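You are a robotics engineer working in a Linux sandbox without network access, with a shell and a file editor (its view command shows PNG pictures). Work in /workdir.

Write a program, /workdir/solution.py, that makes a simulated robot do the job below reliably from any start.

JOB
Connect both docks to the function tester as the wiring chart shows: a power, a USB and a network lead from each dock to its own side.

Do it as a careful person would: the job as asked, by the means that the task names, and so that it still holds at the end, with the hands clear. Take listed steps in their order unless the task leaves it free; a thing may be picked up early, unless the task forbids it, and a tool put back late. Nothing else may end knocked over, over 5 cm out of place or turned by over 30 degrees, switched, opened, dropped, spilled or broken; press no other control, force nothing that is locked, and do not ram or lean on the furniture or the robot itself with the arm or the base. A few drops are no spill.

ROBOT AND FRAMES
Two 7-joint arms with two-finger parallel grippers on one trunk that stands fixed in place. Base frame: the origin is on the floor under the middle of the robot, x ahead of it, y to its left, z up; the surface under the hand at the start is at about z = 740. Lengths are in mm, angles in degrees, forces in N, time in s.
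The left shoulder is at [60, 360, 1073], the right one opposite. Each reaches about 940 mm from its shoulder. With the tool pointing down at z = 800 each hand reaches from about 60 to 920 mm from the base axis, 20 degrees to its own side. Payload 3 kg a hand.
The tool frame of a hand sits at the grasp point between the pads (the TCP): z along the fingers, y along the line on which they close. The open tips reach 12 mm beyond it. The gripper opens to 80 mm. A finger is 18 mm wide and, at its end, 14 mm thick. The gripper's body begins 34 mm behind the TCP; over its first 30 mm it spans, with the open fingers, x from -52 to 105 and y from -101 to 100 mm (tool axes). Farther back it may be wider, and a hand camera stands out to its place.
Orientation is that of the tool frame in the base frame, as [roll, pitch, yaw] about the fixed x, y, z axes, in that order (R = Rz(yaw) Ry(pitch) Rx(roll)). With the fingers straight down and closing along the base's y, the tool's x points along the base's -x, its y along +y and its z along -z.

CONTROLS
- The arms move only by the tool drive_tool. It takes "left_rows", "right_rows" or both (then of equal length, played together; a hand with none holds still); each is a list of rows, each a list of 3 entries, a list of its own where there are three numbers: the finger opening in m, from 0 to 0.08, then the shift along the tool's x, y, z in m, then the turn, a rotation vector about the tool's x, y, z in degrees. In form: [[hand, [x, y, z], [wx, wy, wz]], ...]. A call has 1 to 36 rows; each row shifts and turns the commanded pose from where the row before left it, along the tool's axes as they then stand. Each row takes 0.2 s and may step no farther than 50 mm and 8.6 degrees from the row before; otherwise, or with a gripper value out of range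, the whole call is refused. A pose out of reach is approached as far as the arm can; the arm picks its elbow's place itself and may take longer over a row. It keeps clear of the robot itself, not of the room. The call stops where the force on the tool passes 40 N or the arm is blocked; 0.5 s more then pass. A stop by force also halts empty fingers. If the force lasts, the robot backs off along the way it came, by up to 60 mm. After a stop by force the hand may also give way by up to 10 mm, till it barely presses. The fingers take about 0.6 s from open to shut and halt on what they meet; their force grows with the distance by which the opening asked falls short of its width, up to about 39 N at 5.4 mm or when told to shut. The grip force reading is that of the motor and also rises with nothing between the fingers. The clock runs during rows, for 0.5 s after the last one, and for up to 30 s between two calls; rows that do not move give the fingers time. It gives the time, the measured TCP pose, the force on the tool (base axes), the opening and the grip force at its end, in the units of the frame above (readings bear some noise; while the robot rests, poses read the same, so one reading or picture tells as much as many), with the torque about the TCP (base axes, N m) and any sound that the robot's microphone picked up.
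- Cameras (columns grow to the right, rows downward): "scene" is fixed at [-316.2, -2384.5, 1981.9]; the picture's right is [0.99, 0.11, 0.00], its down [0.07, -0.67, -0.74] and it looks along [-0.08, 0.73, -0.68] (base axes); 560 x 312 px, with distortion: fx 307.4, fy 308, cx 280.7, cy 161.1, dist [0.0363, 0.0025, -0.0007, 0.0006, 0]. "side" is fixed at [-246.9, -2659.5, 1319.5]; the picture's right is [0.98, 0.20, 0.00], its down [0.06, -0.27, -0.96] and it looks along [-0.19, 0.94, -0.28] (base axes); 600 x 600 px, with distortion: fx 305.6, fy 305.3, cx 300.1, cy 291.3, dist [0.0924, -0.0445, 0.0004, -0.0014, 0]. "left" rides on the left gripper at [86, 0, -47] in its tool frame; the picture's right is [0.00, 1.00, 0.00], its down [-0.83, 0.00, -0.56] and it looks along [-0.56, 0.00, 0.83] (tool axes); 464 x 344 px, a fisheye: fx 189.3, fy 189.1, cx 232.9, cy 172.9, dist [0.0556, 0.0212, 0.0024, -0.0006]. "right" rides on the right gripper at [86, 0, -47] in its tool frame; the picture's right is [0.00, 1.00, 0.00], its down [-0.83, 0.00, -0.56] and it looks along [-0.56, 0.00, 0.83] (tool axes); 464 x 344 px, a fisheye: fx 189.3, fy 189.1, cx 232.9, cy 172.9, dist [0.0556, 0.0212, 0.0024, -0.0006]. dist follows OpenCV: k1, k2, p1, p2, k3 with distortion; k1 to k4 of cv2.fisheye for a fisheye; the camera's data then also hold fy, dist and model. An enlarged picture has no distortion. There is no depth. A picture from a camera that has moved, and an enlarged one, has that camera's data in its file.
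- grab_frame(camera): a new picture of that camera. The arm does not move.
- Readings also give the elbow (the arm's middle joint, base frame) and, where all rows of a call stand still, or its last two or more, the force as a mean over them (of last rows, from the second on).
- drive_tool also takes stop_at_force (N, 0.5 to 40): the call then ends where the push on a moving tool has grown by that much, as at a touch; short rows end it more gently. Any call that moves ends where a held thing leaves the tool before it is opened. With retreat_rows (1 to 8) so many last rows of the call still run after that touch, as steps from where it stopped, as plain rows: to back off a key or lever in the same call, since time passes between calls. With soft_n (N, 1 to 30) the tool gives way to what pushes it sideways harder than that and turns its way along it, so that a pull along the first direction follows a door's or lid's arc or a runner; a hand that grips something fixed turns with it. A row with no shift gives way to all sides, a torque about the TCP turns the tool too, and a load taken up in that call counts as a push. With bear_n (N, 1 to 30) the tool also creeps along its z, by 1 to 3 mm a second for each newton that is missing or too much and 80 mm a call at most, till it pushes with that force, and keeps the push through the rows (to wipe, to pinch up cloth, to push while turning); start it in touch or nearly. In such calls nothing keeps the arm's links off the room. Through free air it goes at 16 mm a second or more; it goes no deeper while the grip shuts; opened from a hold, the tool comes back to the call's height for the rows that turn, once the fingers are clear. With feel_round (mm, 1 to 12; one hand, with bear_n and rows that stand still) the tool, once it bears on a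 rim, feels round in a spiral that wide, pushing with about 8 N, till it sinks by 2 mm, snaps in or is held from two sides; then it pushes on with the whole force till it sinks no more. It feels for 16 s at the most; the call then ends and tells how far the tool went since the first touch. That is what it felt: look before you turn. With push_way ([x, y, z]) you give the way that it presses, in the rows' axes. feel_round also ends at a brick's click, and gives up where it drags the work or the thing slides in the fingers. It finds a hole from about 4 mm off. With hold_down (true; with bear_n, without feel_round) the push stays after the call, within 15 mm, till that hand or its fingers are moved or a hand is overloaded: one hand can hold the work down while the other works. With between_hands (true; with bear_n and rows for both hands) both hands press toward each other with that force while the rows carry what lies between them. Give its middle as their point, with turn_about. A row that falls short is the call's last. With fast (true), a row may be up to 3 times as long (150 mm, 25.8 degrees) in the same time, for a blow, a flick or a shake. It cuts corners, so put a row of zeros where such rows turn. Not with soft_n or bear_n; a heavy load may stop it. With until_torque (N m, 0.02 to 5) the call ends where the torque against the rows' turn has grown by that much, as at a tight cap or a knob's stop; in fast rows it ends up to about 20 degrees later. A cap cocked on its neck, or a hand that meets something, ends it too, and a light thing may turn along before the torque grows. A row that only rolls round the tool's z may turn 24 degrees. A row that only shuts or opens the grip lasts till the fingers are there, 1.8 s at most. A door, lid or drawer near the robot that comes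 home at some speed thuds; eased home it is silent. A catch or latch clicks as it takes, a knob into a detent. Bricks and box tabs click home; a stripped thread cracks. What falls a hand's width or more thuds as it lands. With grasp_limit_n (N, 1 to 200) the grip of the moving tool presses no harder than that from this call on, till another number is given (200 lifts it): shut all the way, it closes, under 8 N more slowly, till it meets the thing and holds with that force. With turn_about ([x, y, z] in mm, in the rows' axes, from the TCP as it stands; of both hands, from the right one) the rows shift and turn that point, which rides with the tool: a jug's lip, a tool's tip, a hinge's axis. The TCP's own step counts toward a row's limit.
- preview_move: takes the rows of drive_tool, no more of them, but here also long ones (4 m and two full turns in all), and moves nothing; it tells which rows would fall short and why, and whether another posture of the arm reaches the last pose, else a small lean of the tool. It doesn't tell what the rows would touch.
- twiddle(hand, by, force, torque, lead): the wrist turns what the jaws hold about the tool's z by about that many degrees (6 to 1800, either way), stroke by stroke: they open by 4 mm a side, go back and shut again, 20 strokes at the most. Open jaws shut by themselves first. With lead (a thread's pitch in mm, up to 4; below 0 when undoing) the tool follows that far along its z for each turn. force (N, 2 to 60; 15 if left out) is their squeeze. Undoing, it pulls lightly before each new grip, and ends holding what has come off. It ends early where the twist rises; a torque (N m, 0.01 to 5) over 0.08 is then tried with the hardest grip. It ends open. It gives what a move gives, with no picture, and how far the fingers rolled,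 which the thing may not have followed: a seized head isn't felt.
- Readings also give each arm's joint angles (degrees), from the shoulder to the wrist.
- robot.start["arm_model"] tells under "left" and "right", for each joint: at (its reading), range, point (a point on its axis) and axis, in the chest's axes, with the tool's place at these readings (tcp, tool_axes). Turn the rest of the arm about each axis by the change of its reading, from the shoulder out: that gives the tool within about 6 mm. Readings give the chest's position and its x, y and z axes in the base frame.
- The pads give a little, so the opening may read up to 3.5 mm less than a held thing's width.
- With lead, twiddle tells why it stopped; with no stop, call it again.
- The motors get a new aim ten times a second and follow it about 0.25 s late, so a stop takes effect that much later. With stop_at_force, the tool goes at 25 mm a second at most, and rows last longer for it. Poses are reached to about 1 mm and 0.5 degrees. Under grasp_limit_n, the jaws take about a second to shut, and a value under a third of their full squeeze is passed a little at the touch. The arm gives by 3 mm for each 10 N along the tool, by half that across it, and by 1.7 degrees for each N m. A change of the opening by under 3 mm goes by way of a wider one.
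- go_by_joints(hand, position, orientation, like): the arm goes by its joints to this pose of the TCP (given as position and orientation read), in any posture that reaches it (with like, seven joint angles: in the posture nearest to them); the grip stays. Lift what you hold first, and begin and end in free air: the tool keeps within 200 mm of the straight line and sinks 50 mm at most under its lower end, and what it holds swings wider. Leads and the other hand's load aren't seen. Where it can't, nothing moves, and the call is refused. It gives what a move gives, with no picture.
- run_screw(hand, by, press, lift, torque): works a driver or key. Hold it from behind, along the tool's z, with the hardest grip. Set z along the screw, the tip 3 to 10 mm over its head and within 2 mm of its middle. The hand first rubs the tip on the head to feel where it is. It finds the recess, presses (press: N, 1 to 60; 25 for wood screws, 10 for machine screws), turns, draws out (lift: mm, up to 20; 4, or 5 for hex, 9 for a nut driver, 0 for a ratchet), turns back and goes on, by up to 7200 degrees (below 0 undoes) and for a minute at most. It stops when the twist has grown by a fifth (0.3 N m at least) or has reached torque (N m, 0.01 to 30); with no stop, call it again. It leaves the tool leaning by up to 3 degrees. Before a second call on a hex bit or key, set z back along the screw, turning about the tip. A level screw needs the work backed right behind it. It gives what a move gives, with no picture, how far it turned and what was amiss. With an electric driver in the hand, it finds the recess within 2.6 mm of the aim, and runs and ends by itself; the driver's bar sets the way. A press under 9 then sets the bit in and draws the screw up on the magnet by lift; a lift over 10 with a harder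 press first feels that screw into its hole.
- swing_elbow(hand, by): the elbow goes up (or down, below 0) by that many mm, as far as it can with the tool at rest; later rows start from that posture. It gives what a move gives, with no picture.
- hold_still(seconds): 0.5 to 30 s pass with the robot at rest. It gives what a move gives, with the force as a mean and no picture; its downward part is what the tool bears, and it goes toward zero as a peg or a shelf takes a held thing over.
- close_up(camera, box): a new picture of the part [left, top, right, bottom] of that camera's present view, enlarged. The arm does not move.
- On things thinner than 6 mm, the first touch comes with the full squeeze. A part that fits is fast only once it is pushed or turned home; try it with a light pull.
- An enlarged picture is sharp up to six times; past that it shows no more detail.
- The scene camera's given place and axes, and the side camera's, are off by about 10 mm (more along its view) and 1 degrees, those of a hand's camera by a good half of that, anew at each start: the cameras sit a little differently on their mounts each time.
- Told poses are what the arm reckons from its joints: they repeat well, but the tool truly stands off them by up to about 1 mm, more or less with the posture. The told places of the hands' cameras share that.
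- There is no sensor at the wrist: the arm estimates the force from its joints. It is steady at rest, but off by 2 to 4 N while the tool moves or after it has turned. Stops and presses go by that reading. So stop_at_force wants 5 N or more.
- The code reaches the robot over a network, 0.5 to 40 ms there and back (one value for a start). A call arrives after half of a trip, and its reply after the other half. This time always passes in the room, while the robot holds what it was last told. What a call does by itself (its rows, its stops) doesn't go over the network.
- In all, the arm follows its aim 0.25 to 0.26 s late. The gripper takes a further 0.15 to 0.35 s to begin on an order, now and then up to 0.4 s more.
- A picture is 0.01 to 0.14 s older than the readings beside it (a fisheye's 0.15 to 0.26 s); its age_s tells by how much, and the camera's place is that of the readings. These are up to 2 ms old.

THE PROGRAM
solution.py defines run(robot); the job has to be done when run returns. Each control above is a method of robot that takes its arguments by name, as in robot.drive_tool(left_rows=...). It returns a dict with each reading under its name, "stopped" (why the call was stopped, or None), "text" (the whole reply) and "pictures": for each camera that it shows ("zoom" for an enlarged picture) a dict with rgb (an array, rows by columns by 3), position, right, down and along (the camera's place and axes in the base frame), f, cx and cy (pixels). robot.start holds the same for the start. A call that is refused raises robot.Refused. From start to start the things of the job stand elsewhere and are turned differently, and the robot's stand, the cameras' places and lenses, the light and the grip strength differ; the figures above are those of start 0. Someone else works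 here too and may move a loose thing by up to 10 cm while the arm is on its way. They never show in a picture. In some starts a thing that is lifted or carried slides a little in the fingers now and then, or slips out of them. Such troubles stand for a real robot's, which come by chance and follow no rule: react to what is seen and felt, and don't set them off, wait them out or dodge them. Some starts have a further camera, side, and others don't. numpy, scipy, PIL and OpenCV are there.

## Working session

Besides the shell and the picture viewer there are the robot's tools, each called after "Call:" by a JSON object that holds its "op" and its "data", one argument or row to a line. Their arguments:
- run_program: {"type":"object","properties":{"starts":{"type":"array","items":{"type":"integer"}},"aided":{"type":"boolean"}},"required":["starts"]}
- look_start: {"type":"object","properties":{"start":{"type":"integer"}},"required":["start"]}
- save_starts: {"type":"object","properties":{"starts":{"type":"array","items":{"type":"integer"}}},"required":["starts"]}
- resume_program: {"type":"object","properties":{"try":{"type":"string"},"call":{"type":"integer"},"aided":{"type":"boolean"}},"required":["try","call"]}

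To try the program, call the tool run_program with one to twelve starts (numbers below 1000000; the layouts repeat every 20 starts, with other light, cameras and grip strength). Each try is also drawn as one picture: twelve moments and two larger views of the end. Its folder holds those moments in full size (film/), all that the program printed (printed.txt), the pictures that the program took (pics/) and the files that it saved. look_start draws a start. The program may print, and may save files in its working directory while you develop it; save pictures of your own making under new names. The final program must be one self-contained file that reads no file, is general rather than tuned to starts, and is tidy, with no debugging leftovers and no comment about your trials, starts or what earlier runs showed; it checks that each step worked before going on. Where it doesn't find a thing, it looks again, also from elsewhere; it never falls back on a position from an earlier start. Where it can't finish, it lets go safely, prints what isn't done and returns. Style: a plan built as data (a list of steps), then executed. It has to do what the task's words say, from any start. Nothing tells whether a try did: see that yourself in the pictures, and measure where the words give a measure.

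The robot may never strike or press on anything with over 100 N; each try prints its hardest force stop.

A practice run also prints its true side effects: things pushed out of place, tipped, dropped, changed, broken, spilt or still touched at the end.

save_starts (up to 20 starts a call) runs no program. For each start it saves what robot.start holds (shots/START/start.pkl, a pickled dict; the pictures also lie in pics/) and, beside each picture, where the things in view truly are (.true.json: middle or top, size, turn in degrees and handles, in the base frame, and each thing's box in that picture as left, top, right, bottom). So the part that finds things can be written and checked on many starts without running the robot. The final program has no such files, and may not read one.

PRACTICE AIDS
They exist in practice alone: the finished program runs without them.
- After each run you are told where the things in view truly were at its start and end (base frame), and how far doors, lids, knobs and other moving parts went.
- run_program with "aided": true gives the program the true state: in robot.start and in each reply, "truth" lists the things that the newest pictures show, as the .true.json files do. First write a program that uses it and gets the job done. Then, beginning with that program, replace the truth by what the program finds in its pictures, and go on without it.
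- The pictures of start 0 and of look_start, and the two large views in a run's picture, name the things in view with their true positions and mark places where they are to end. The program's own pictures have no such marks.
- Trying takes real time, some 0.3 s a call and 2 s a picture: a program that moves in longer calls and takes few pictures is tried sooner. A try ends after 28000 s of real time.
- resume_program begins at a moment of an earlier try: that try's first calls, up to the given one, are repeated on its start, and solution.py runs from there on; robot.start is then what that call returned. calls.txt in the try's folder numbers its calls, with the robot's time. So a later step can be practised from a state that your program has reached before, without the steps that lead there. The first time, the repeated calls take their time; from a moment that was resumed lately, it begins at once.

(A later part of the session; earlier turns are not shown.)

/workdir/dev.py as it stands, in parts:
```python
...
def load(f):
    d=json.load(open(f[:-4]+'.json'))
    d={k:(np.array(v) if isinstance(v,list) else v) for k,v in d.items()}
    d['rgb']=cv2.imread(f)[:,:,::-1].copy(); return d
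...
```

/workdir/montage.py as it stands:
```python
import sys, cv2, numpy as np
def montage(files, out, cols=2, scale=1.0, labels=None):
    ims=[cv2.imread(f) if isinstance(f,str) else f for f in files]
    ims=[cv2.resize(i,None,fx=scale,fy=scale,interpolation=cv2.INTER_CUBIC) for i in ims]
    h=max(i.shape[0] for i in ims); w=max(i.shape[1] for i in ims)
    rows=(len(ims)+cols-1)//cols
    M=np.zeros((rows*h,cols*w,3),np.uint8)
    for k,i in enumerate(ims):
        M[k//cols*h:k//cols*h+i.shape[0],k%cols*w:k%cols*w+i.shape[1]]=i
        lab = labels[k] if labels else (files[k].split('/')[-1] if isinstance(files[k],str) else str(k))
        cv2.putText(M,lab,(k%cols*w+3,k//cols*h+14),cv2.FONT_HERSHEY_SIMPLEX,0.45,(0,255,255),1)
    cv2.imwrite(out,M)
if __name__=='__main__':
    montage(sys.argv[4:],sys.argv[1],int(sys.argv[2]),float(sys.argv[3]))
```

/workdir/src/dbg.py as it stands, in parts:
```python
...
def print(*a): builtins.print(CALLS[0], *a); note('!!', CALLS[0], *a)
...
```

Call:
{"op": "run_program", "data": {
  "starts": [148,149,150,151,155,156,158,159,142,144,146,154]
}}

```text
start 148: the program ran to its end; ended at 1402 s after 879 calls; force stops 0; side effects: none; picture: runs/041_start148/film.png
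truly, at the start (base frame, mm): power lead middle [538.0, 125.0, 743.0]; power plug middle [630.0, 172.0, 746.0], turned -78.0 degrees; power plug middle [641.0, 121.0, 746.0], turned -77.0 degrees; usb lead middle [423.0, 355.0, 742.0]; usb plug middle [521.0, 387.0, 744.0], turned -87.0 degrees; usb plug middle [524.0, 335.0, 744.0], turned -87.0 degrees; network lead middle [499.0, 220.0, 743.0]; network plug middle [591.0, 271.0, 747.0], turned -75.0 degrees; network plug middle [604.0, 221.0, 747.0], turned -75.0 degrees; power lead middle [503.0, -16.0, 743.0]; power plug middle [606.0, -8.0, 746.0], turned -100.0 degrees; power plug middle [597.0, -59.0, 746.0], turned -100.0 degrees; usb lead middle [472.0, 78.0, 744.0]; usb plug middle [575.0, 84.0, 745.0], turned -104.0 degrees; usb plug middle [564.0, 32.0, 744.0], turned -100.0 degrees; network lead middle [494.0, -201.0, 743.0]
truly, at the end (base frame, mm): power lead middle [569.0, 254.0, 761.0]; power plug middle [666.0, 294.0, 776.0], turned -90.0 degrees; power plug middle [666.0, 214.0, 776.0], turned -90.0 degrees; usb lead middle [574.0, 254.0, 759.0]; usb plug middle [666.0, 330.0, 776.0], turned -90.0 degrees; usb plug middle [666.0, 178.0, 776.0], turned -90.0 degrees; network lead middle [588.0, 254.0, 759.0]; network plug middle [669.0, 366.0, 776.0], turned -90.0 degrees; network plug middle [669.0, 142.0, 776.0], turned -90.0 degrees; power lead middle [569.0, -29.0, 759.0]; power plug middle [666.0, 6.0, 776.0], turned -90.0 degrees; power plug middle [666.0, -74.0, 776.0], turned -90.0 degrees; usb lead middle [573.0, -34.0, 765.0]; usb plug middle [666.0, 42.0, 776.0], turned -90.0 degrees; usb plug middle [666.0, -110.0, 776.0], turned -90.0 degrees; network lead middle [586.0,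 -34.0, 765.0]
All six leads are plugged in.

start 149: the program ran to its end; ended at 1492 s after 906 calls; force stops 0; side effects: none; picture: runs/041_start149/film.png
truly, at the start (base frame, mm): power lead middle [403.0, 29.0, 744.0]; power plug middle [494.0, 77.0, 746.0], turned -78.0 degrees; power plug middle [506.0, 24.0, 746.0], turned -76.0 degrees; usb lead middle [452.0, 339.0, 742.0]; usb plug middle [550.0, 307.0, 744.0], turned -122.0 degrees; usb plug middle [522.0, 263.0, 744.0], turned -122.0 degrees; network lead middle [488.0, 132.0, 743.0]; network plug middle [578.0, 185.0, 747.0], turned -74.0 degrees; network plug middle [593.0, 136.0, 747.0], turned -74.0 degrees; power lead middle [480.0, -153.0, 743.0]; power plug middle [583.0, -163.0, 746.0], turned -110.0 degrees; power plug middle [565.0, -212.0, 746.0], turned -110.0 degrees; usb lead middle [444.0, -3.0, 742.0]; usb plug middle [545.0, -24.0, 744.0], turned -117.0 degrees; usb plug middle [521.0, -70.0, 744.0], turned -116.0 degrees; network lead middle [493.0, -313.0, 743.0]
truly, at the end (base frame, mm): power lead middle [519.0, 156.0, 761.0]; power plug middle [616.0, 194.0, 776.0], turned -90.0 degrees; power plug middle [616.0, 114.0, 776.0], turned -90.0 degrees; usb lead middle [524.0, 155.0, 760.0]; usb plug middle [616.0, 230.0, 776.0], turned -90.0 degrees; usb plug middle [616.0, 78.0, 776.0], turned -90.0 degrees; network lead middle [537.0, 154.0, 760.0]; network plug middle [619.0, 266.0, 776.0], turned -90.0 degrees; network plug middle [619.0, 42.0, 776.0], turned -90.0 degrees; power lead middle [532.0, -150.0, 766.0]; power plug middle [616.0, -94.0, 776.0], turned -90.0 degrees; power plug middle [616.0, -174.0, 776.0], turned -90.0 degrees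; usb lead middle [523.0, -136.0, 783.0]; usb plug middle [616.0, -58.0, 776.0], turned -90.0 degrees; usb plug middle [616.0, -210.0, 776.0], turned -90.0 degrees; network lead middle [535.0, -139.0, 779.0]
All six leads are plugged in.

start 150: the program ran to its end; ended at 1220 s after 759 calls; force stops 0; side effects: none; picture: runs/041_start150/film.png
truly, at the start (base frame, mm): power lead middle [452.0, 40.0, 743.0]; power plug middle [543.0, 89.0, 746.0], turned -76.0 degrees; power plug middle [555.0, 38.0, 746.0], turned -76.0 degrees; usb lead middle [437.0, 257.0, 742.0]; usb plug middle [522.0, 316.0, 744.0], turned -70.0 degrees; usb plug middle [540.0, 267.0, 744.0], turned -70.0 degrees; network lead middle [394.0, 117.0, 743.0]; network plug middle [477.0, 181.0, 747.0], turned -67.0 degrees; network plug middle [498.0, 134.0, 747.0], turned -67.0 degrees; power lead middle [449.0, -142.0, 743.0]; power plug middle [547.0, -107.0, 746.0], turned -85.0 degrees; power plug middle [551.0, -159.0, 746.0], turned -85.0 degrees; usb lead middle [433.0, -35.0, 742.0]; usb plug middle [531.0, -6.0, 744.0], turned -89.0 degrees; usb plug middle [533.0, -58.0, 744.0], turned -89.0 degrees; network lead middle [500.0, -316.0, 743.0]
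truly, at the end (base frame, mm): power lead middle [519.0, 154.0, 761.0]; power plug middle [616.0, 194.0, 776.0], turned -90.0 degrees; power plug middle [616.0, 114.0, 776.0], turned -90.0 degrees; usb lead middle [524.0, 154.0, 760.0]; usb plug middle [616.0, 230.0, 776.0], turned -90.0 degrees; usb plug middle [616.0, 78.0, 776.0], turned -90.0 degrees; network lead middle [537.0, 154.0, 760.0]; network plug middle [619.0, 266.0, 776.0], turned -90.0 degrees; network plug middle [619.0, 42.0, 776.0], turned -90.0 degrees; power lead middle [519.0, -134.0, 759.0]; power plug middle [616.0, -94.0, 776.0], turned -89.0 degrees; power plug middle [616.0, -174.0, 776.0], turned -90.0 degrees; usb lead middle [523.0, -134.0, 765.0]; usb plug middle [616.0, -58.0, 776.0], turned -90.0 degrees; usb plug middle [616.0, -210.0, 776.0], turned -90.0 degrees; network lead middle [536.0, -133.0, 765.0]
All six leads are plugged in.

start 151: the program ran to its end; ended at 1121 s after 710 calls; force stops 0; side effects: none; picture: runs/041_start151/film.png
truly, at the start (base frame, mm): power lead middle [525.0, 86.0, 743.0]; power plug middle [610.0, 145.0, 746.0], turned -70.0 degrees; power plug middle [627.0, 96.0, 746.0], turned -70.0 degrees; usb lead middle [531.0, 369.0, 742.0]; usb plug middle [634.0, 359.0, 744.0], turned -110.0 degrees; usb plug middle [616.0, 310.0, 744.0], turned -110.0 degrees; network lead middle [465.0, 229.0, 743.0]; network plug middle [567.0, 252.0, 747.0], turned -92.0 degrees; network plug middle [565.0, 200.0, 747.0], turned -92.0 degrees; power lead middle [436.0, -95.0, 743.0]; power plug middle [535.0, -64.0, 746.0], turned -87.0 degrees; power plug middle [537.0, -115.0, 746.0], turned -87.0 degrees; usb lead middle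 [498.0, -18.0, 742.0]; usb plug middle [598.0, 7.0, 744.0], turned -91.0 degrees; usb plug middle [597.0, -45.0, 744.0], turned -91.0 degrees; network lead middle [418.0, -169.0, 743.0]
truly, at the end (base frame, mm): power lead middle [569.0, 204.0, 761.0]; power plug middle [666.0, 244.0, 776.0], turned -90.0 degrees; power plug middle [666.0, 164.0, 776.0], turned -90.0 degrees; usb lead middle [574.0, 204.0, 759.0]; usb plug middle [666.0, 280.0, 776.0], turned -90.0 degrees; usb plug middle [666.0, 128.0, 776.0], turned -90.0 degrees; network lead middle [588.0, 204.0, 760.0]; network plug middle [669.0, 316.0, 776.0], turned -90.0 degrees; network plug middle [669.0, 92.0, 776.0], turned -90.0 degrees; power lead middle [569.0, -82.0, 759.0]; power plug middle [666.0, -44.0, 776.0], turned -90.0 degrees; power plug middle [666.0, -124.0, 776.0], turned -90.0 degrees; usb lead middle [573.0, -84.0, 765.0]; usb plug middle [666.0, -8.0, 776.0], turned -90.0 degrees; usb plug middle [666.0, -160.0, 776.0], turned -90.0 degrees; network lead middle [586.0, -83.0, 765.0]
All six leads are plugged in.

start 155: the program ran to its end; ended at 1488 s after 925 calls; force stops 0; side effects: none; picture: runs/041_start155/film.png
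truly, at the start (base frame, mm): power lead middle [345.0, 117.0, 743.0]; power plug middle [448.0, 123.0, 746.0], turned -101.0 degrees; power plug middle [439.0, 72.0, 746.0], turned -101.0 degrees; usb lead middle [275.0, 277.0, 743.0]; usb plug middle [368.0, 320.0, 744.0], turned -80.0 degrees; usb plug middle [378.0, 269.0, 745.0], turned -81.0 degrees; network lead middle [377.0, 265.0, 743.0]; network plug middle [481.0, 249.0, 747.0], turned -113.0 degrees; network plug middle [461.0, 201.0, 747.0], turned -113.0 degrees; power lead middle [370.0, -63.0, 743.0]; power plug middle [473.0, -55.0, 746.0], turned -100.0 degrees; power plug middle [464.0, -106.0, 746.0], turned -100.0 degrees; usb lead middle [354.0, 10.0, 742.0]; usb plug middle [454.0, 36.0, 744.0], turned -90.0 degrees; usb plug middle [454.0, -16.0, 744.0], turned -90.0 degrees; network lead middle [347.0, -242.0, 743.0]
truly, at the end (base frame, mm): power lead middle [419.0, 205.0, 760.0]; power plug middle [516.0, 244.0, 776.0], turned -90.0 degrees; power plug middle [516.0, 164.0, 776.0], turned -90.0 degrees; usb lead middle [424.0, 203.0, 759.0]; usb plug middle [516.0, 280.0, 776.0], turned -90.0 degrees; usb plug middle [516.0, 128.0, 776.0], turned -91.0 degrees; network lead middle [438.0, 204.0, 759.0]; network plug middle [519.0, 316.0, 776.0], turned -90.0 degrees; network plug middle [519.0, 92.0, 776.0], turned -90.0 degrees; power lead middle [419.0, -81.0, 759.0]; power plug middle [516.0, -44.0, 776.0], turned -90.0 degrees; power plug middle [516.0, -124.0, 776.0], turned -90.0 degrees; usb lead middle [423.0, -84.0, 765.0]; usb plug middle [516.0, -8.0, 776.0], turned -90.0 degrees; usb plug middle [516.0, -160.0, 776.0], turned -90.0 degrees; network lead middle [436.0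, -84.0, 765.0]
All six leads are plugged in.

start 156: the program ran to its end; ended at 1618 s after 991 calls; force stops 2, the hardest at 40 N; side effects: none; picture: runs/041_start156/film.png
truly, at the start (base frame, mm): power lead middle [524.0, 63.0, 744.0]; power plug middle [613.0, 111.0, 746.0], turned -76.0 degrees; power plug middle [628.0, 61.0, 746.0], turned -79.0 degrees; usb lead middle [609.0, 341.0, 742.0]; usb plug middle [704.0, 380.0, 744.0], turned -83.0 degrees; usb plug middle [711.0, 328.0, 744.0], turned -83.0 degrees; network lead middle [509.0, 159.0, 743.0]; network plug middle [599.0, 212.0, 747.0], turned -74.0 degrees; network plug middle [614.0, 163.0, 747.0], turned -74.0 degrees; power lead middle [537.0, -121.0, 743.0]; power plug middle [640.0, -116.0, 746.0], turned -102.0 degrees; power plug middle [630.0, -167.0, 746.0], turned -102.0 degrees; usb lead middle [503.0, 11.0, 743.0]; usb plug middle [604.0, -7.0, 744.0], turned -115.0 degrees; usb plug middle [582.0, -54.0, 744.0], turned -115.0 degrees; network lead middle [430.0, -226.0, 743.0]
truly, at the end (base frame, mm): power lead middle [569.0, 155.0, 760.0]; power plug middle [666.0, 194.0, 776.0], turned -90.0 degrees; power plug middle [666.0, 114.0, 776.0], turned -90.0 degrees; usb lead middle [574.0, 154.0, 759.0]; usb plug middle [666.0, 230.0, 776.0], turned -90.0 degrees; usb plug middle [666.0, 78.0, 776.0], turned -90.0 degrees; network lead middle [588.0, 154.0, 759.0]; network plug middle [669.0, 266.0, 776.0], turned -90.0 degrees; network plug middle [669.0, 42.0, 776.0], turned -90.0 degrees; power lead middle [569.0, -133.0, 759.0]; power plug middle [666.0, -94.0, 776.0], turned -90.0 degrees; power plug middle [666.0, -174.0, 776.0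], turned -90.0 degrees; usb lead middle [573.0, -134.0, 765.0]; usb plug middle [666.0, -58.0, 776.0], turned -90.0 degrees; usb plug middle [666.0, -210.0, 776.0], turned -90.0 degrees; network lead middle [586.0, -133.0, 765.0]
sort_out right: the fingers shut to 16.5 mm instead of 4 mm
All six leads are plugged in.

start 158: the program ran to its end; ended at 1308 s after 812 calls; force stops 0; side effects: none; picture: runs/041_start158/film.png
truly, at the start (base frame, mm): power lead middle [365.0, 69.0, 743.0]; power plug middle [468.0, 78.0, 746.0], turned -100.0 degrees; power plug middle [459.0, 27.0, 746.0], turned -100.0 degrees; usb lead middle [302.0, 311.0, 742.0]; usb plug middle [405.0, 308.0, 744.0], turned -106.0 degrees; usb plug middle [390.0, 258.0, 744.0], turned -106.0 degrees; network lead middle [290.0, 151.0, 743.0]; network plug middle [391.0, 182.0, 747.0], turned -88.0 degrees; network plug middle [393.0, 130.0, 747.0], turned -88.0 degrees; power lead middle [304.0, -93.0, 743.0]; power plug middle [406.0, -111.0, 746.0], turned -115.0 degrees; power plug middle [385.0, -158.0, 746.0], turned -114.0 degrees; usb lead middle [395.0, -5.0, 742.0]; usb plug middle [495.0, -29.0, 744.0], turned -118.0 degrees; usb plug middle [471.0, -74.0, 744.0], turned -118.0 degrees; network lead middle [467.0, -347.0, 743.0]
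truly, at the end (base frame, mm): power lead middle [419.0, 155.0, 760.0]; power plug middle [516.0, 194.0, 776.0], turned -90.0 degrees; power plug middle [516.0, 114.0, 776.0], turned -90.0 degrees; usb lead middle [424.0, 155.0, 759.0]; usb plug middle [516.0, 230.0, 776.0], turned -90.0 degrees; usb plug middle [516.0, 79.0, 776.0], turned -91.0 degrees; network lead middle [438.0, 154.0, 760.0]; network plug middle [519.0, 266.0, 776.0], turned -90.0 degrees; network plug middle [519.0, 42.0, 776.0], turned -90.0 degrees; power lead middle [419.0, -132.0, 759.0]; power plug middle [516.0, -94.0, 776.0], turned -90.0 degrees; power plug middle [516.0, -174.0, 776.0], turned -90.0 degrees; usb lead middle [423.0, -134.0, 765.0]; usb plug middle [516.0, -58.0, 776.0], turned -90.0 degrees; usb plug middle [516.0, -210.0, 776.0], turned -90.0 degrees; network lead middle [436.0, -134.0, 765.0]
All six leads are plugged in.

start 159: the program ran to its end; ended at 1247 s after 767 calls; force stops 0; side effects: none; picture: runs/041_start159/film.png
truly, at the start (base frame, mm): power lead middle [473.0, 170.0, 743.0]; power plug middle [573.0, 195.0, 746.0], turned -91.0 degrees; power plug middle [572.0, 143.0, 746.0], turned -91.0 degrees; usb lead middle [405.0, 399.0, 742.0]; usb plug middle [506.0, 422.0, 744.0], turned -92.0 degrees; usb plug middle [504.0, 370.0, 744.0], turned -92.0 degrees; network lead middle [419.0, 319.0, 743.0]; network plug middle [524.0, 314.0, 747.0], turned -107.0 degrees; network plug middle [509.0, 265.0, 747.0], turned -107.0 degrees; power lead middle [480.0, -23.0, 743.0]; power plug middle [588.0, -24.0, 746.0], turned -123.0 degrees; power plug middle [560.0, -67.0, 746.0], turned -123.0 degrees; usb lead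 middle [427.0, 36.0, 742.0]; usb plug middle [528.0, 54.0, 744.0], turned -95.0 degrees; usb plug middle [524.0, 2.0, 744.0], turned -95.0 degrees; network lead middle [400.0, -197.0, 743.0]
truly, at the end (base frame, mm): power lead middle [519.0, 255.0, 761.0]; power plug middle [616.0, 294.0, 776.0], turned -90.0 degrees; power plug middle [616.0, 214.0, 776.0], turned -90.0 degrees; usb lead middle [524.0, 255.0, 760.0]; usb plug middle [616.0, 330.0, 776.0], turned -90.0 degrees; usb plug middle [616.0, 178.0, 776.0], turned -91.0 degrees; network lead middle [538.0, 254.0, 759.0]; network plug middle [619.0, 366.0, 776.0], turned -90.0 degrees; network plug middle [619.0, 142.0, 776.0], turned -90.0 degrees; power lead middle [525.0, -60.0, 759.0]; power plug middle [616.0, 6.0, 776.0], turned -90.0 degrees; power plug middle [616.0, -74.0, 776.0], turned -90.0 degrees; usb lead middle [523.0, -34.0, 764.0]; usb plug middle [616.0, 42.0, 776.0], turned -90.0 degrees; usb plug middle [616.0, -110.0, 776.0], turned -90.0 degrees; network lead middle [536.0, -34.0, 764.0]
All six leads are plugged in.

start 142: the program ran to its end; ended at 1439 s after 898 calls; force stops 0; side effects: none; picture: runs/041_start142/film.png
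truly, at the start (base frame, mm): power lead middle [467.0, 109.0, 743.0]; power plug middle [571.0, 104.0, 746.0], turned -107.0 degrees; power plug middle [555.0, 54.0, 746.0], turned -107.0 degrees; usb lead middle [445.0, 190.0, 742.0]; usb plug middle [541.0, 226.0, 744.0], turned -84.0 degrees; usb plug middle [547.0, 174.0, 744.0], turned -84.0 degrees; network lead middle [556.0, 117.0, 744.0]; network plug middle [631.0, 188.0, 747.0], turned -61.0 degrees; network plug middle [656.0, 142.0, 747.0], turned -61.0 degrees; power lead middle [491.0, -122.0, 743.0]; power plug middle [594.0, -132.0, 746.0], turned -110.0 degrees; power plug middle [576.0, -181.0, 746.0], turned -110.0 degrees; usb lead middle [522.0, 4.0, 742.0]; usb plug middle [623.0, -15.0, 744.0], turned -116.0 degrees; usb plug middle [600.0, -62.0, 744.0], turned -116.0 degrees; network lead middle [536.0, -287.0, 743.0]
truly, at the end (base frame, mm): power lead middle [569.0, 155.0, 760.0]; power plug middle [666.0, 194.0, 776.0], turned -90.0 degrees; power plug middle [666.0, 114.0, 776.0], turned -90.0 degrees; usb lead middle [574.0, 154.0, 759.0]; usb plug middle [666.0, 230.0, 776.0], turned -90.0 degrees; usb plug middle [666.0, 78.0, 776.0], turned -90.0 degrees; network lead middle [587.0, 153.0, 759.0]; network plug middle [669.0, 266.0, 776.0], turned -90.0 degrees; network plug middle [669.0, 42.0, 776.0], turned -90.0 degrees; power lead middle [569.0, -133.0, 759.0]; power plug middle [666.0, -94.0, 776.0], turned -90.0 degrees; power plug middle [666.0, -174.0, 776.0], turned -90.0 degrees; usb lead middle [573.0, -134.0, 765.0]; usb plug middle [666.0, -58.0, 777.0], turned -90.0 degrees; usb plug middle [666.0, -210.0, 776.0], turned -90.0 degrees; network lead middle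 [586.0, -134.0, 765.0]
All six leads are plugged in.

start 144: the program ran to its end; ended at 2782 s after 1635 calls; force stops 0; side effects: none; picture: runs/041_start144/film.png
truly, at the start (base frame, mm): power lead middle [403.0, 159.0, 743.0]; power plug middle [491.0, 214.0, 746.0], turned -73.0 degrees; power plug middle [506.0, 164.0, 746.0], turned -75.0 degrees; usb lead middle [294.0, 335.0, 742.0]; usb plug middle [393.0, 364.0, 744.0], turned -89.0 degrees; usb plug middle [394.0, 312.0, 744.0], turned -89.0 degrees; network lead middle [302.0, 181.0, 744.0]; network plug middle [398.0, 222.0, 747.0], turned -81.0 degrees; network plug middle [406.0, 170.0, 747.0], turned -82.0 degrees; power lead middle [375.0, -137.0, 750.0]; power plug middle [468.0, -98.0, 746.0], turned -81.0 degrees; power plug middle [476.0, -150.0, 746.0], turned -82.0 degrees; usb lead middle [375.0, 78.0, 744.0]; usb plug middle [475.0, 52.0, 744.0], turned -117.0 degrees; usb plug middle [449.0, 7.0, 744.0], turned -121.0 degrees; network lead middle [310.0, -140.0, 743.0]
truly, at the end (base frame, mm): power lead middle [423.0, 194.0, 771.0]; power plug middle [516.0, 164.0, 777.0], turned 172.0 degrees; power plug middle [516.0, 244.0, 776.0], turned -87.0 degrees; usb lead middle [424.0, 207.0, 760.0]; usb plug middle [516.0, 280.0, 776.0], turned -90.0 degrees; usb plug middle [516.0, 128.0, 776.0], turned -90.0 degrees; network lead middle [438.0, 203.0, 758.0]; network plug middle [519.0, 316.0, 776.0], turned -89.0 degrees; network plug middle [519.0, 92.0, 776.0], turned -91.0 degrees; power lead middle [423.0, -98.0, 768.0]; power plug middle [516.0, -44.0, 776.0], turned -89.0 degrees; power plug middle [516.0, -124.0, 776.0], turned -90.0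 degrees; usb lead middle [424.0, -84.0, 761.0]; usb plug middle [516.0, -8.0, 777.0], turned -89.0 degrees; usb plug middle [516.0, -160.0, 776.0], turned -90.0 degrees; network lead middle [438.0, -84.0, 759.0]
sort_out right: the left power lead cannot be gripped safely
sort_out right: the left power lead cannot be gripped safely
sort_out right: the left power lead cannot be gripped safely
sort_out right: the left power lead cannot be gripped safely
inspect left: not every plug was seen in its seat
All six leads are plugged in.

start 146: the program ran to its end; ended at 2348 s after 1399 calls; force stops 0; side effects: none; picture: runs/041_start146/film.png
truly, at the start (base frame, mm): power lead middle [385.0, 56.0, 744.0]; power plug middle [484.0, 86.0, 746.0], turned -88.0 degrees; power plug middle [484.0, 34.0, 746.0], turned -90.0 degrees; usb lead middle [376.0, 302.0, 742.0]; usb plug middle [475.0, 331.0, 744.0], turned -88.0 degrees; usb plug middle [477.0, 279.0, 744.0], turned -88.0 degrees; network lead middle [366.0, 210.0, 743.0]; network plug middle [464.0, 173.0, 747.0], turned -125.0 degrees; network plug middle [435.0, 130.0, 747.0], turned -125.0 degrees; power lead middle [338.0, -207.0, 744.0]; power plug middle [409.0, -132.0, 746.0], turned -58.0 degrees; power plug middle [437.0, -175.0, 746.0], turned -58.0 degrees; usb lead middle [307.0, 29.0, 742.0]; usb plug middle [406.0, 57.0, 744.0], turned -90.0 degrees; usb plug middle [406.0, 5.0, 744.0], turned -89.0 degrees; network lead middle [327.0, -203.0, 745.0]
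truly, at the end (base frame, mm): power lead middle [419.0, 155.0, 760.0]; power plug middle [516.0, 194.0, 776.0], turned -90.0 degrees; power plug middle [516.0, 114.0, 776.0], turned -90.0 degrees; usb lead middle [424.0, 151.0, 759.0]; usb plug middle [516.0, 230.0, 776.0], turned -90.0 degrees; usb plug middle [516.0, 78.0, 776.0], turned -90.0 degrees; network lead middle [438.0, 154.0, 758.0]; network plug middle [519.0, 266.0, 776.0], turned -90.0 degrees; network plug middle [519.0, 42.0, 776.0], turned -90.0 degrees; power lead middle [419.0, -135.0, 758.0]; power plug middle [516.0, -94.0, 776.0], turned -90.0 degrees; power plug middle [516.0, -174.0, 776.0], turned -90.0 degrees; usb lead middle [423.0, -135.0, 764.0]; usb plug middle [516.0, -58.0, 776.0], turned -90.0 degrees; usb plug middle [516.0, -210.0, 776.0], turned -90.0 degrees; network lead middle [436.0, -134.0, 764.0]
sort_out right: a move was refused: it found no way there; nothing moved
sort_out right: a move was refused: it found no way there; nothing moved
sort_out right: a move was refused: it found no way there; nothing moved
All six leads are plugged in.

start 154: the program ran to its end; ended at 1516 s after 954 calls; force stops 0; side effects: none; picture: runs/041_start154/film.png
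truly, at the start (base frame, mm): power lead middle [371.0, 56.0, 744.0]; power plug middle [469.0, 97.0, 746.0], turned -81.0 degrees; power plug middle [470.0, 46.0, 746.0], turned -79.0 degrees; usb lead middle [278.0, 232.0, 742.0]; usb plug middle [358.0, 297.0, 744.0], turned -66.0 degrees; usb plug middle [379.0, 250.0, 744.0], turned -66.0 degrees; network lead middle [288.0, 148.0, 743.0]; network plug middle [389.0, 176.0, 747.0], turned -89.0 degrees; network plug middle [390.0, 124.0, 747.0], turned -89.0 degrees; power lead middle [373.0, -149.0, 743.0]; power plug middle [472.0, -121.0, 746.0], turned -89.0 degrees; power plug middle [473.0, -173.0, 746.0], turned -89.0 degrees; usb lead middle [346.0, -7.0, 743.0]; usb plug middle [449.0, -10.0, 745.0], turned -105.0 degrees; usb plug middle [434.0, -60.0, 744.0], turned -106.0 degrees; network lead middle [482.0, -281.0, 743.0]
truly, at the end (base frame, mm): power lead middle [419.0, 155.0, 761.0]; power plug middle [516.0, 194.0, 776.0], turned -90.0 degrees; power plug middle [516.0, 114.0, 776.0], turned -90.0 degrees; usb lead middle [424.0, 155.0, 759.0]; usb plug middle [516.0, 230.0, 776.0], turned -90.0 degrees; usb plug middle [516.0, 78.0, 776.0], turned -90.0 degrees; network lead middle [437.0, 155.0, 760.0]; network plug middle [519.0, 266.0, 776.0], turned -89.0 degrees; network plug middle [519.0, 42.0, 776.0], turned -90.0 degrees; power lead middle [419.0, -133.0, 759.0]; power plug middle [516.0, -94.0, 776.0], turned -90.0 degrees; power plug middle [516.0, -174.0, 776.0], turned -90.0 degrees; usb lead middle [423.0, -134.0, 765.0]; usb plug middle [516.0, -58.0, 776.0], turned -90.0 degrees; usb plug middle [516.0, -210.0, 776.0], turned -90.0 degrees; network lead middle [436.0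, -134.0, 765.0]
All six leads are plugged in.
```

View /workdir/runs/041_start144/film.png

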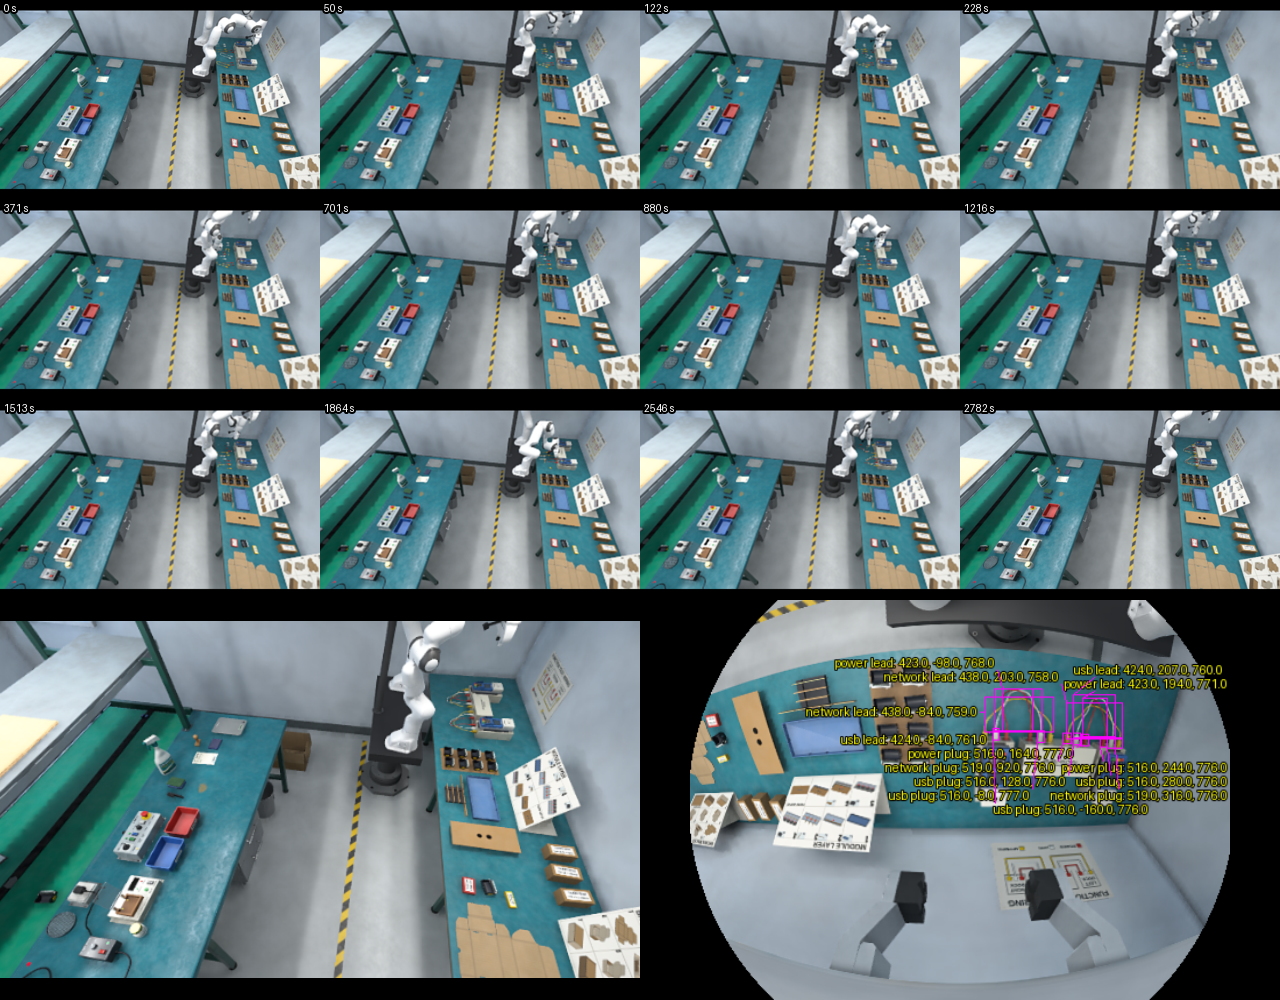

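```bash
cd /workdir; ls runs/041_start144/pics | tail -12; tail -60 runs/041_start144/calls.txt | cut -c1-170; cat pics.py
```

```text
927_zoom.json
927_zoom.png
930_zoom.json
930_zoom.png
948_zoom.json
948_zoom.png
968_zoom.json
968_zoom.png
971_zoom.json
971_zoom.png
989_zoom.json
989_zoom.png
1576 2707.4 s go_by_joints
1577 2708.4 s hold_still
1578 2708.4 s close_up
1579 2711.1 s go_by_joints
1580 2712.2 s go_by_joints
1581 2713.2 s hold_still
1582 2713.2 s close_up
1583 2715.8 s drive_tool
1584 2717.1 s go_by_joints
1585 2718.6 s go_by_joints
1586 2720.5 s go_by_joints
1587 2722.1 s go_by_joints
1588 2724.2 s drive_tool
1589 2727.5 s drive_tool
1590 2728.8 s drive_tool
1591 2731.5 s drive_tool
1592 2732.7 s go_by_joints
1593 2734.1 s go_by_joints
1594 2734.1 s close_up
1595 2735.8 s drive_tool
1596 2735.8 s close_up
1597 2737.3 s drive_tool
1598 2737.3 s close_up
1599 2738.8 s drive_tool
1600 2744.2 s drive_tool
1601 2746.3 s drive_tool
1602 2747.2 s drive_tool
1603 2748.9 s drive_tool
1604 2751.0 s drive_tool
1605 2752.6 s go_by_joints
1606 2754.3 s go_by_joints
1607 2755.4 s go_by_joints
1608 2756.9 s go_by_joints
1609 2757.9 s hold_still
1610 2757.9 s close_up
1611 2758.8 s go_by_joints
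1612 2759.7 s go_by_joints
1613 2760.7 s hold_still
1614 2760.7 s close_up
1615 2761.9 s go_by_joints
1616 2763.1 s go_by_joints
1617 2764.1 s go_by_joints
1618 2765.1 s go_by_joints
1619 2766.3 s go_by_joints
1620 2767.5 s go_by_joints
1621 2768.5 s go_by_joints
1622 2769.6 s go_by_joints
1623 2770.7 s go_by_joints
1624 2772.1 s go_by_joints
1625 2773.1 s hold_still
1626 2773.1 s close_up
1627 2774.2 s go_by_joints
1628 2775.1 s go_by_joints
1629 2776.1 s hold_still
1630 2776.1 s close_up
1631 2777.3 s go_by_joints
1632 2778.4 s go_by_joints
1633 2779.4 s go_by_joints
1634 2780.5 s go_by_joints
1635 2781.6 s go_by_joints
"""python3 pics.py RUN cols scale call... : montage of the zoom pictures taken at those calls (a-b for ranges)"""
import sys, glob, os, json, cv2, numpy as np
from montage import montage
def table(run):
    D = glob.glob('runs/%s' % run)[0]
    calls = [int(l.split()[1]) for l in open(D + '/log.txt') if l.startswith('    pic')]
    files = sorted(glob.glob(D + '/pics/*_zoom.png'), key=lambda f: int(os.path.basename(f).split('_')[0]))
    return dict(zip(calls, files[len(files) - len(calls):]))
def picture(f):
    p = json.load(open(f[:-4] + '.json'))
    p = {k: (np.array(v) if isinstance(v, list) else v) for k, v in p.items()}
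    p['rgb'] = cv2.imread(f)[..., ::-1].copy()
    return p
if __name__ == '__main__':
    T = table(sys.argv[1]); want = []
    for a in sys.argv[4:]:
        lo, hi = (a.split('-') * 2)[:2] if '-' in a else (a, a)
        want += [c for c in T if int(lo) <= c <= int(hi)]
    ims = []
    for c in want:
        im = cv2.imread(T[c]); s = float(sys.argv[3]) * 448 / max(im.shape[:2])
        ims.append(cv2.resize(im, None, fx=s, fy=s, interpolation=cv2.INTER_AREA if s < 1 else cv2.INTER_CUBIC))
    montage(ims, 'v/a.png', int(sys.argv[2]), 1, [str(c) for c in want])
```

```bash
cd /workdir; python3 - <<'E'
import glob,os,cv2
from montage import montage
D='runs/041_start144/pics'
fs=sorted(glob.glob(D+'/*_zoom.png'),key=lambda f:int(os.path.basename(f).split('_')[0]))
print(len(fs),[os.path.basename(f) for f in fs[-16:]])
ims=[]
for f in fs[-16:]:
    im=cv2.imread(f); s=420/max(im.shape[:2]); ims.append(cv2.resize(im,None,fx=s,fy=s))
montage(ims,'v/a.png',4,1,[os.path.basename(f) for f in fs[-16:]])
E
```

```text
193 ['1597_zoom.png', '1600_zoom.png', '1611_zoom.png', '1613_zoom.png', '1615_zoom.png', '1628_zoom.png', '1633_zoom.png', '1651_zoom.png', '1655_zoom.png', '1667_zoom.png', '1669_zoom.png', '1671_zoom.png', '1683_zoom.png', '1687_zoom.png', '1699_zoom.png', '1703_zoom.png']
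```

View /workdir/v/a.png

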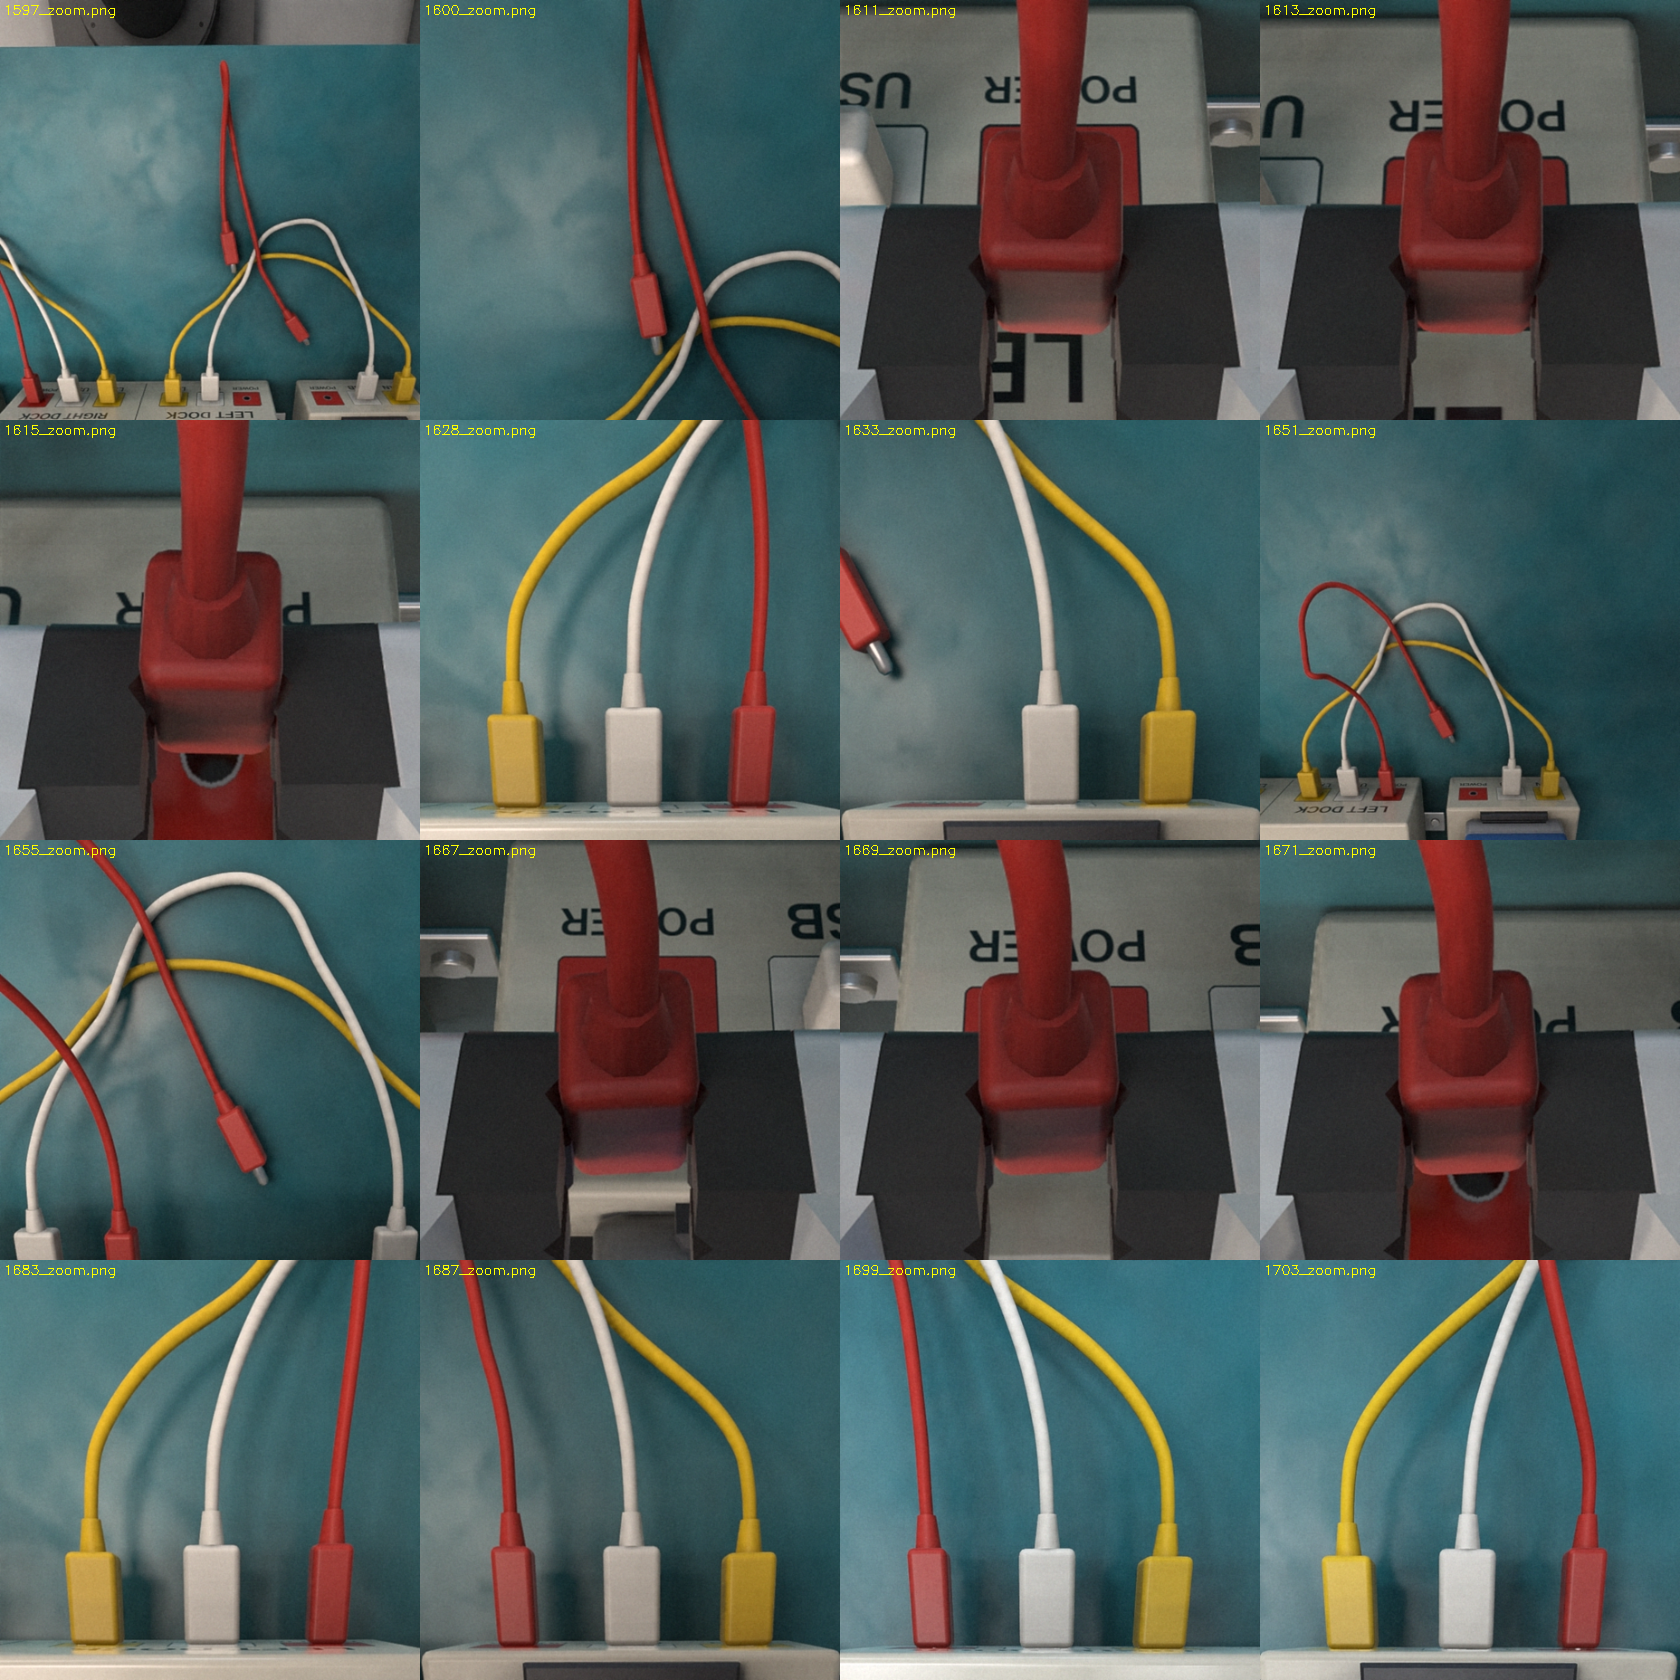

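```bash
cd /workdir; cat > ov.py <<'E'
"""python3 ov.py RUN first last cols size: overview zooms of a clean run"""
import glob,os,cv2,sys,json,numpy as np
from montage import montage
D='runs/%s/pics'%sys.argv[1]
lo,hi,cols,size=map(int,sys.argv[2:6])
minz=float(sys.argv[6]) if len(sys.argv)>6 else 1000
fs=sorted(glob.glob(D+'/*_zoom.png'),key=lambda f:int(os.path.basename(f).split('_')[0]))
ims,names=[],[]
for f in fs:
    n=int(os.path.basename(f).split('_')[0]); p=json.load(open(f[:-4]+'.json'))
    if lo<=n<=hi and p['position'][2]>minz:
        im=cv2.imread(f); s=size/max(im.shape[:2]); ims.append(cv2.resize(im,None,fx=s,fy=s,interpolation=cv2.INTER_AREA)); names.append(str(n))
print(len(ims),names)
montage(ims,'v/a.png',cols,1,names)
E
python3 ov.py 041_start144 0 700 7 280 1030
```

```text
43 ['49', '54', '59', '119', '124', '129', '134', '153', '175', '186', '211', '237', '241', '259', '280', '291', '319', '348', '352', '377', '405', '409', '437', '464', '475', '499', '526', '529', '547', '569', '572', '576', '580', '590', '595', '599', '609', '628', '649', '652', '670', '689', '692']
```

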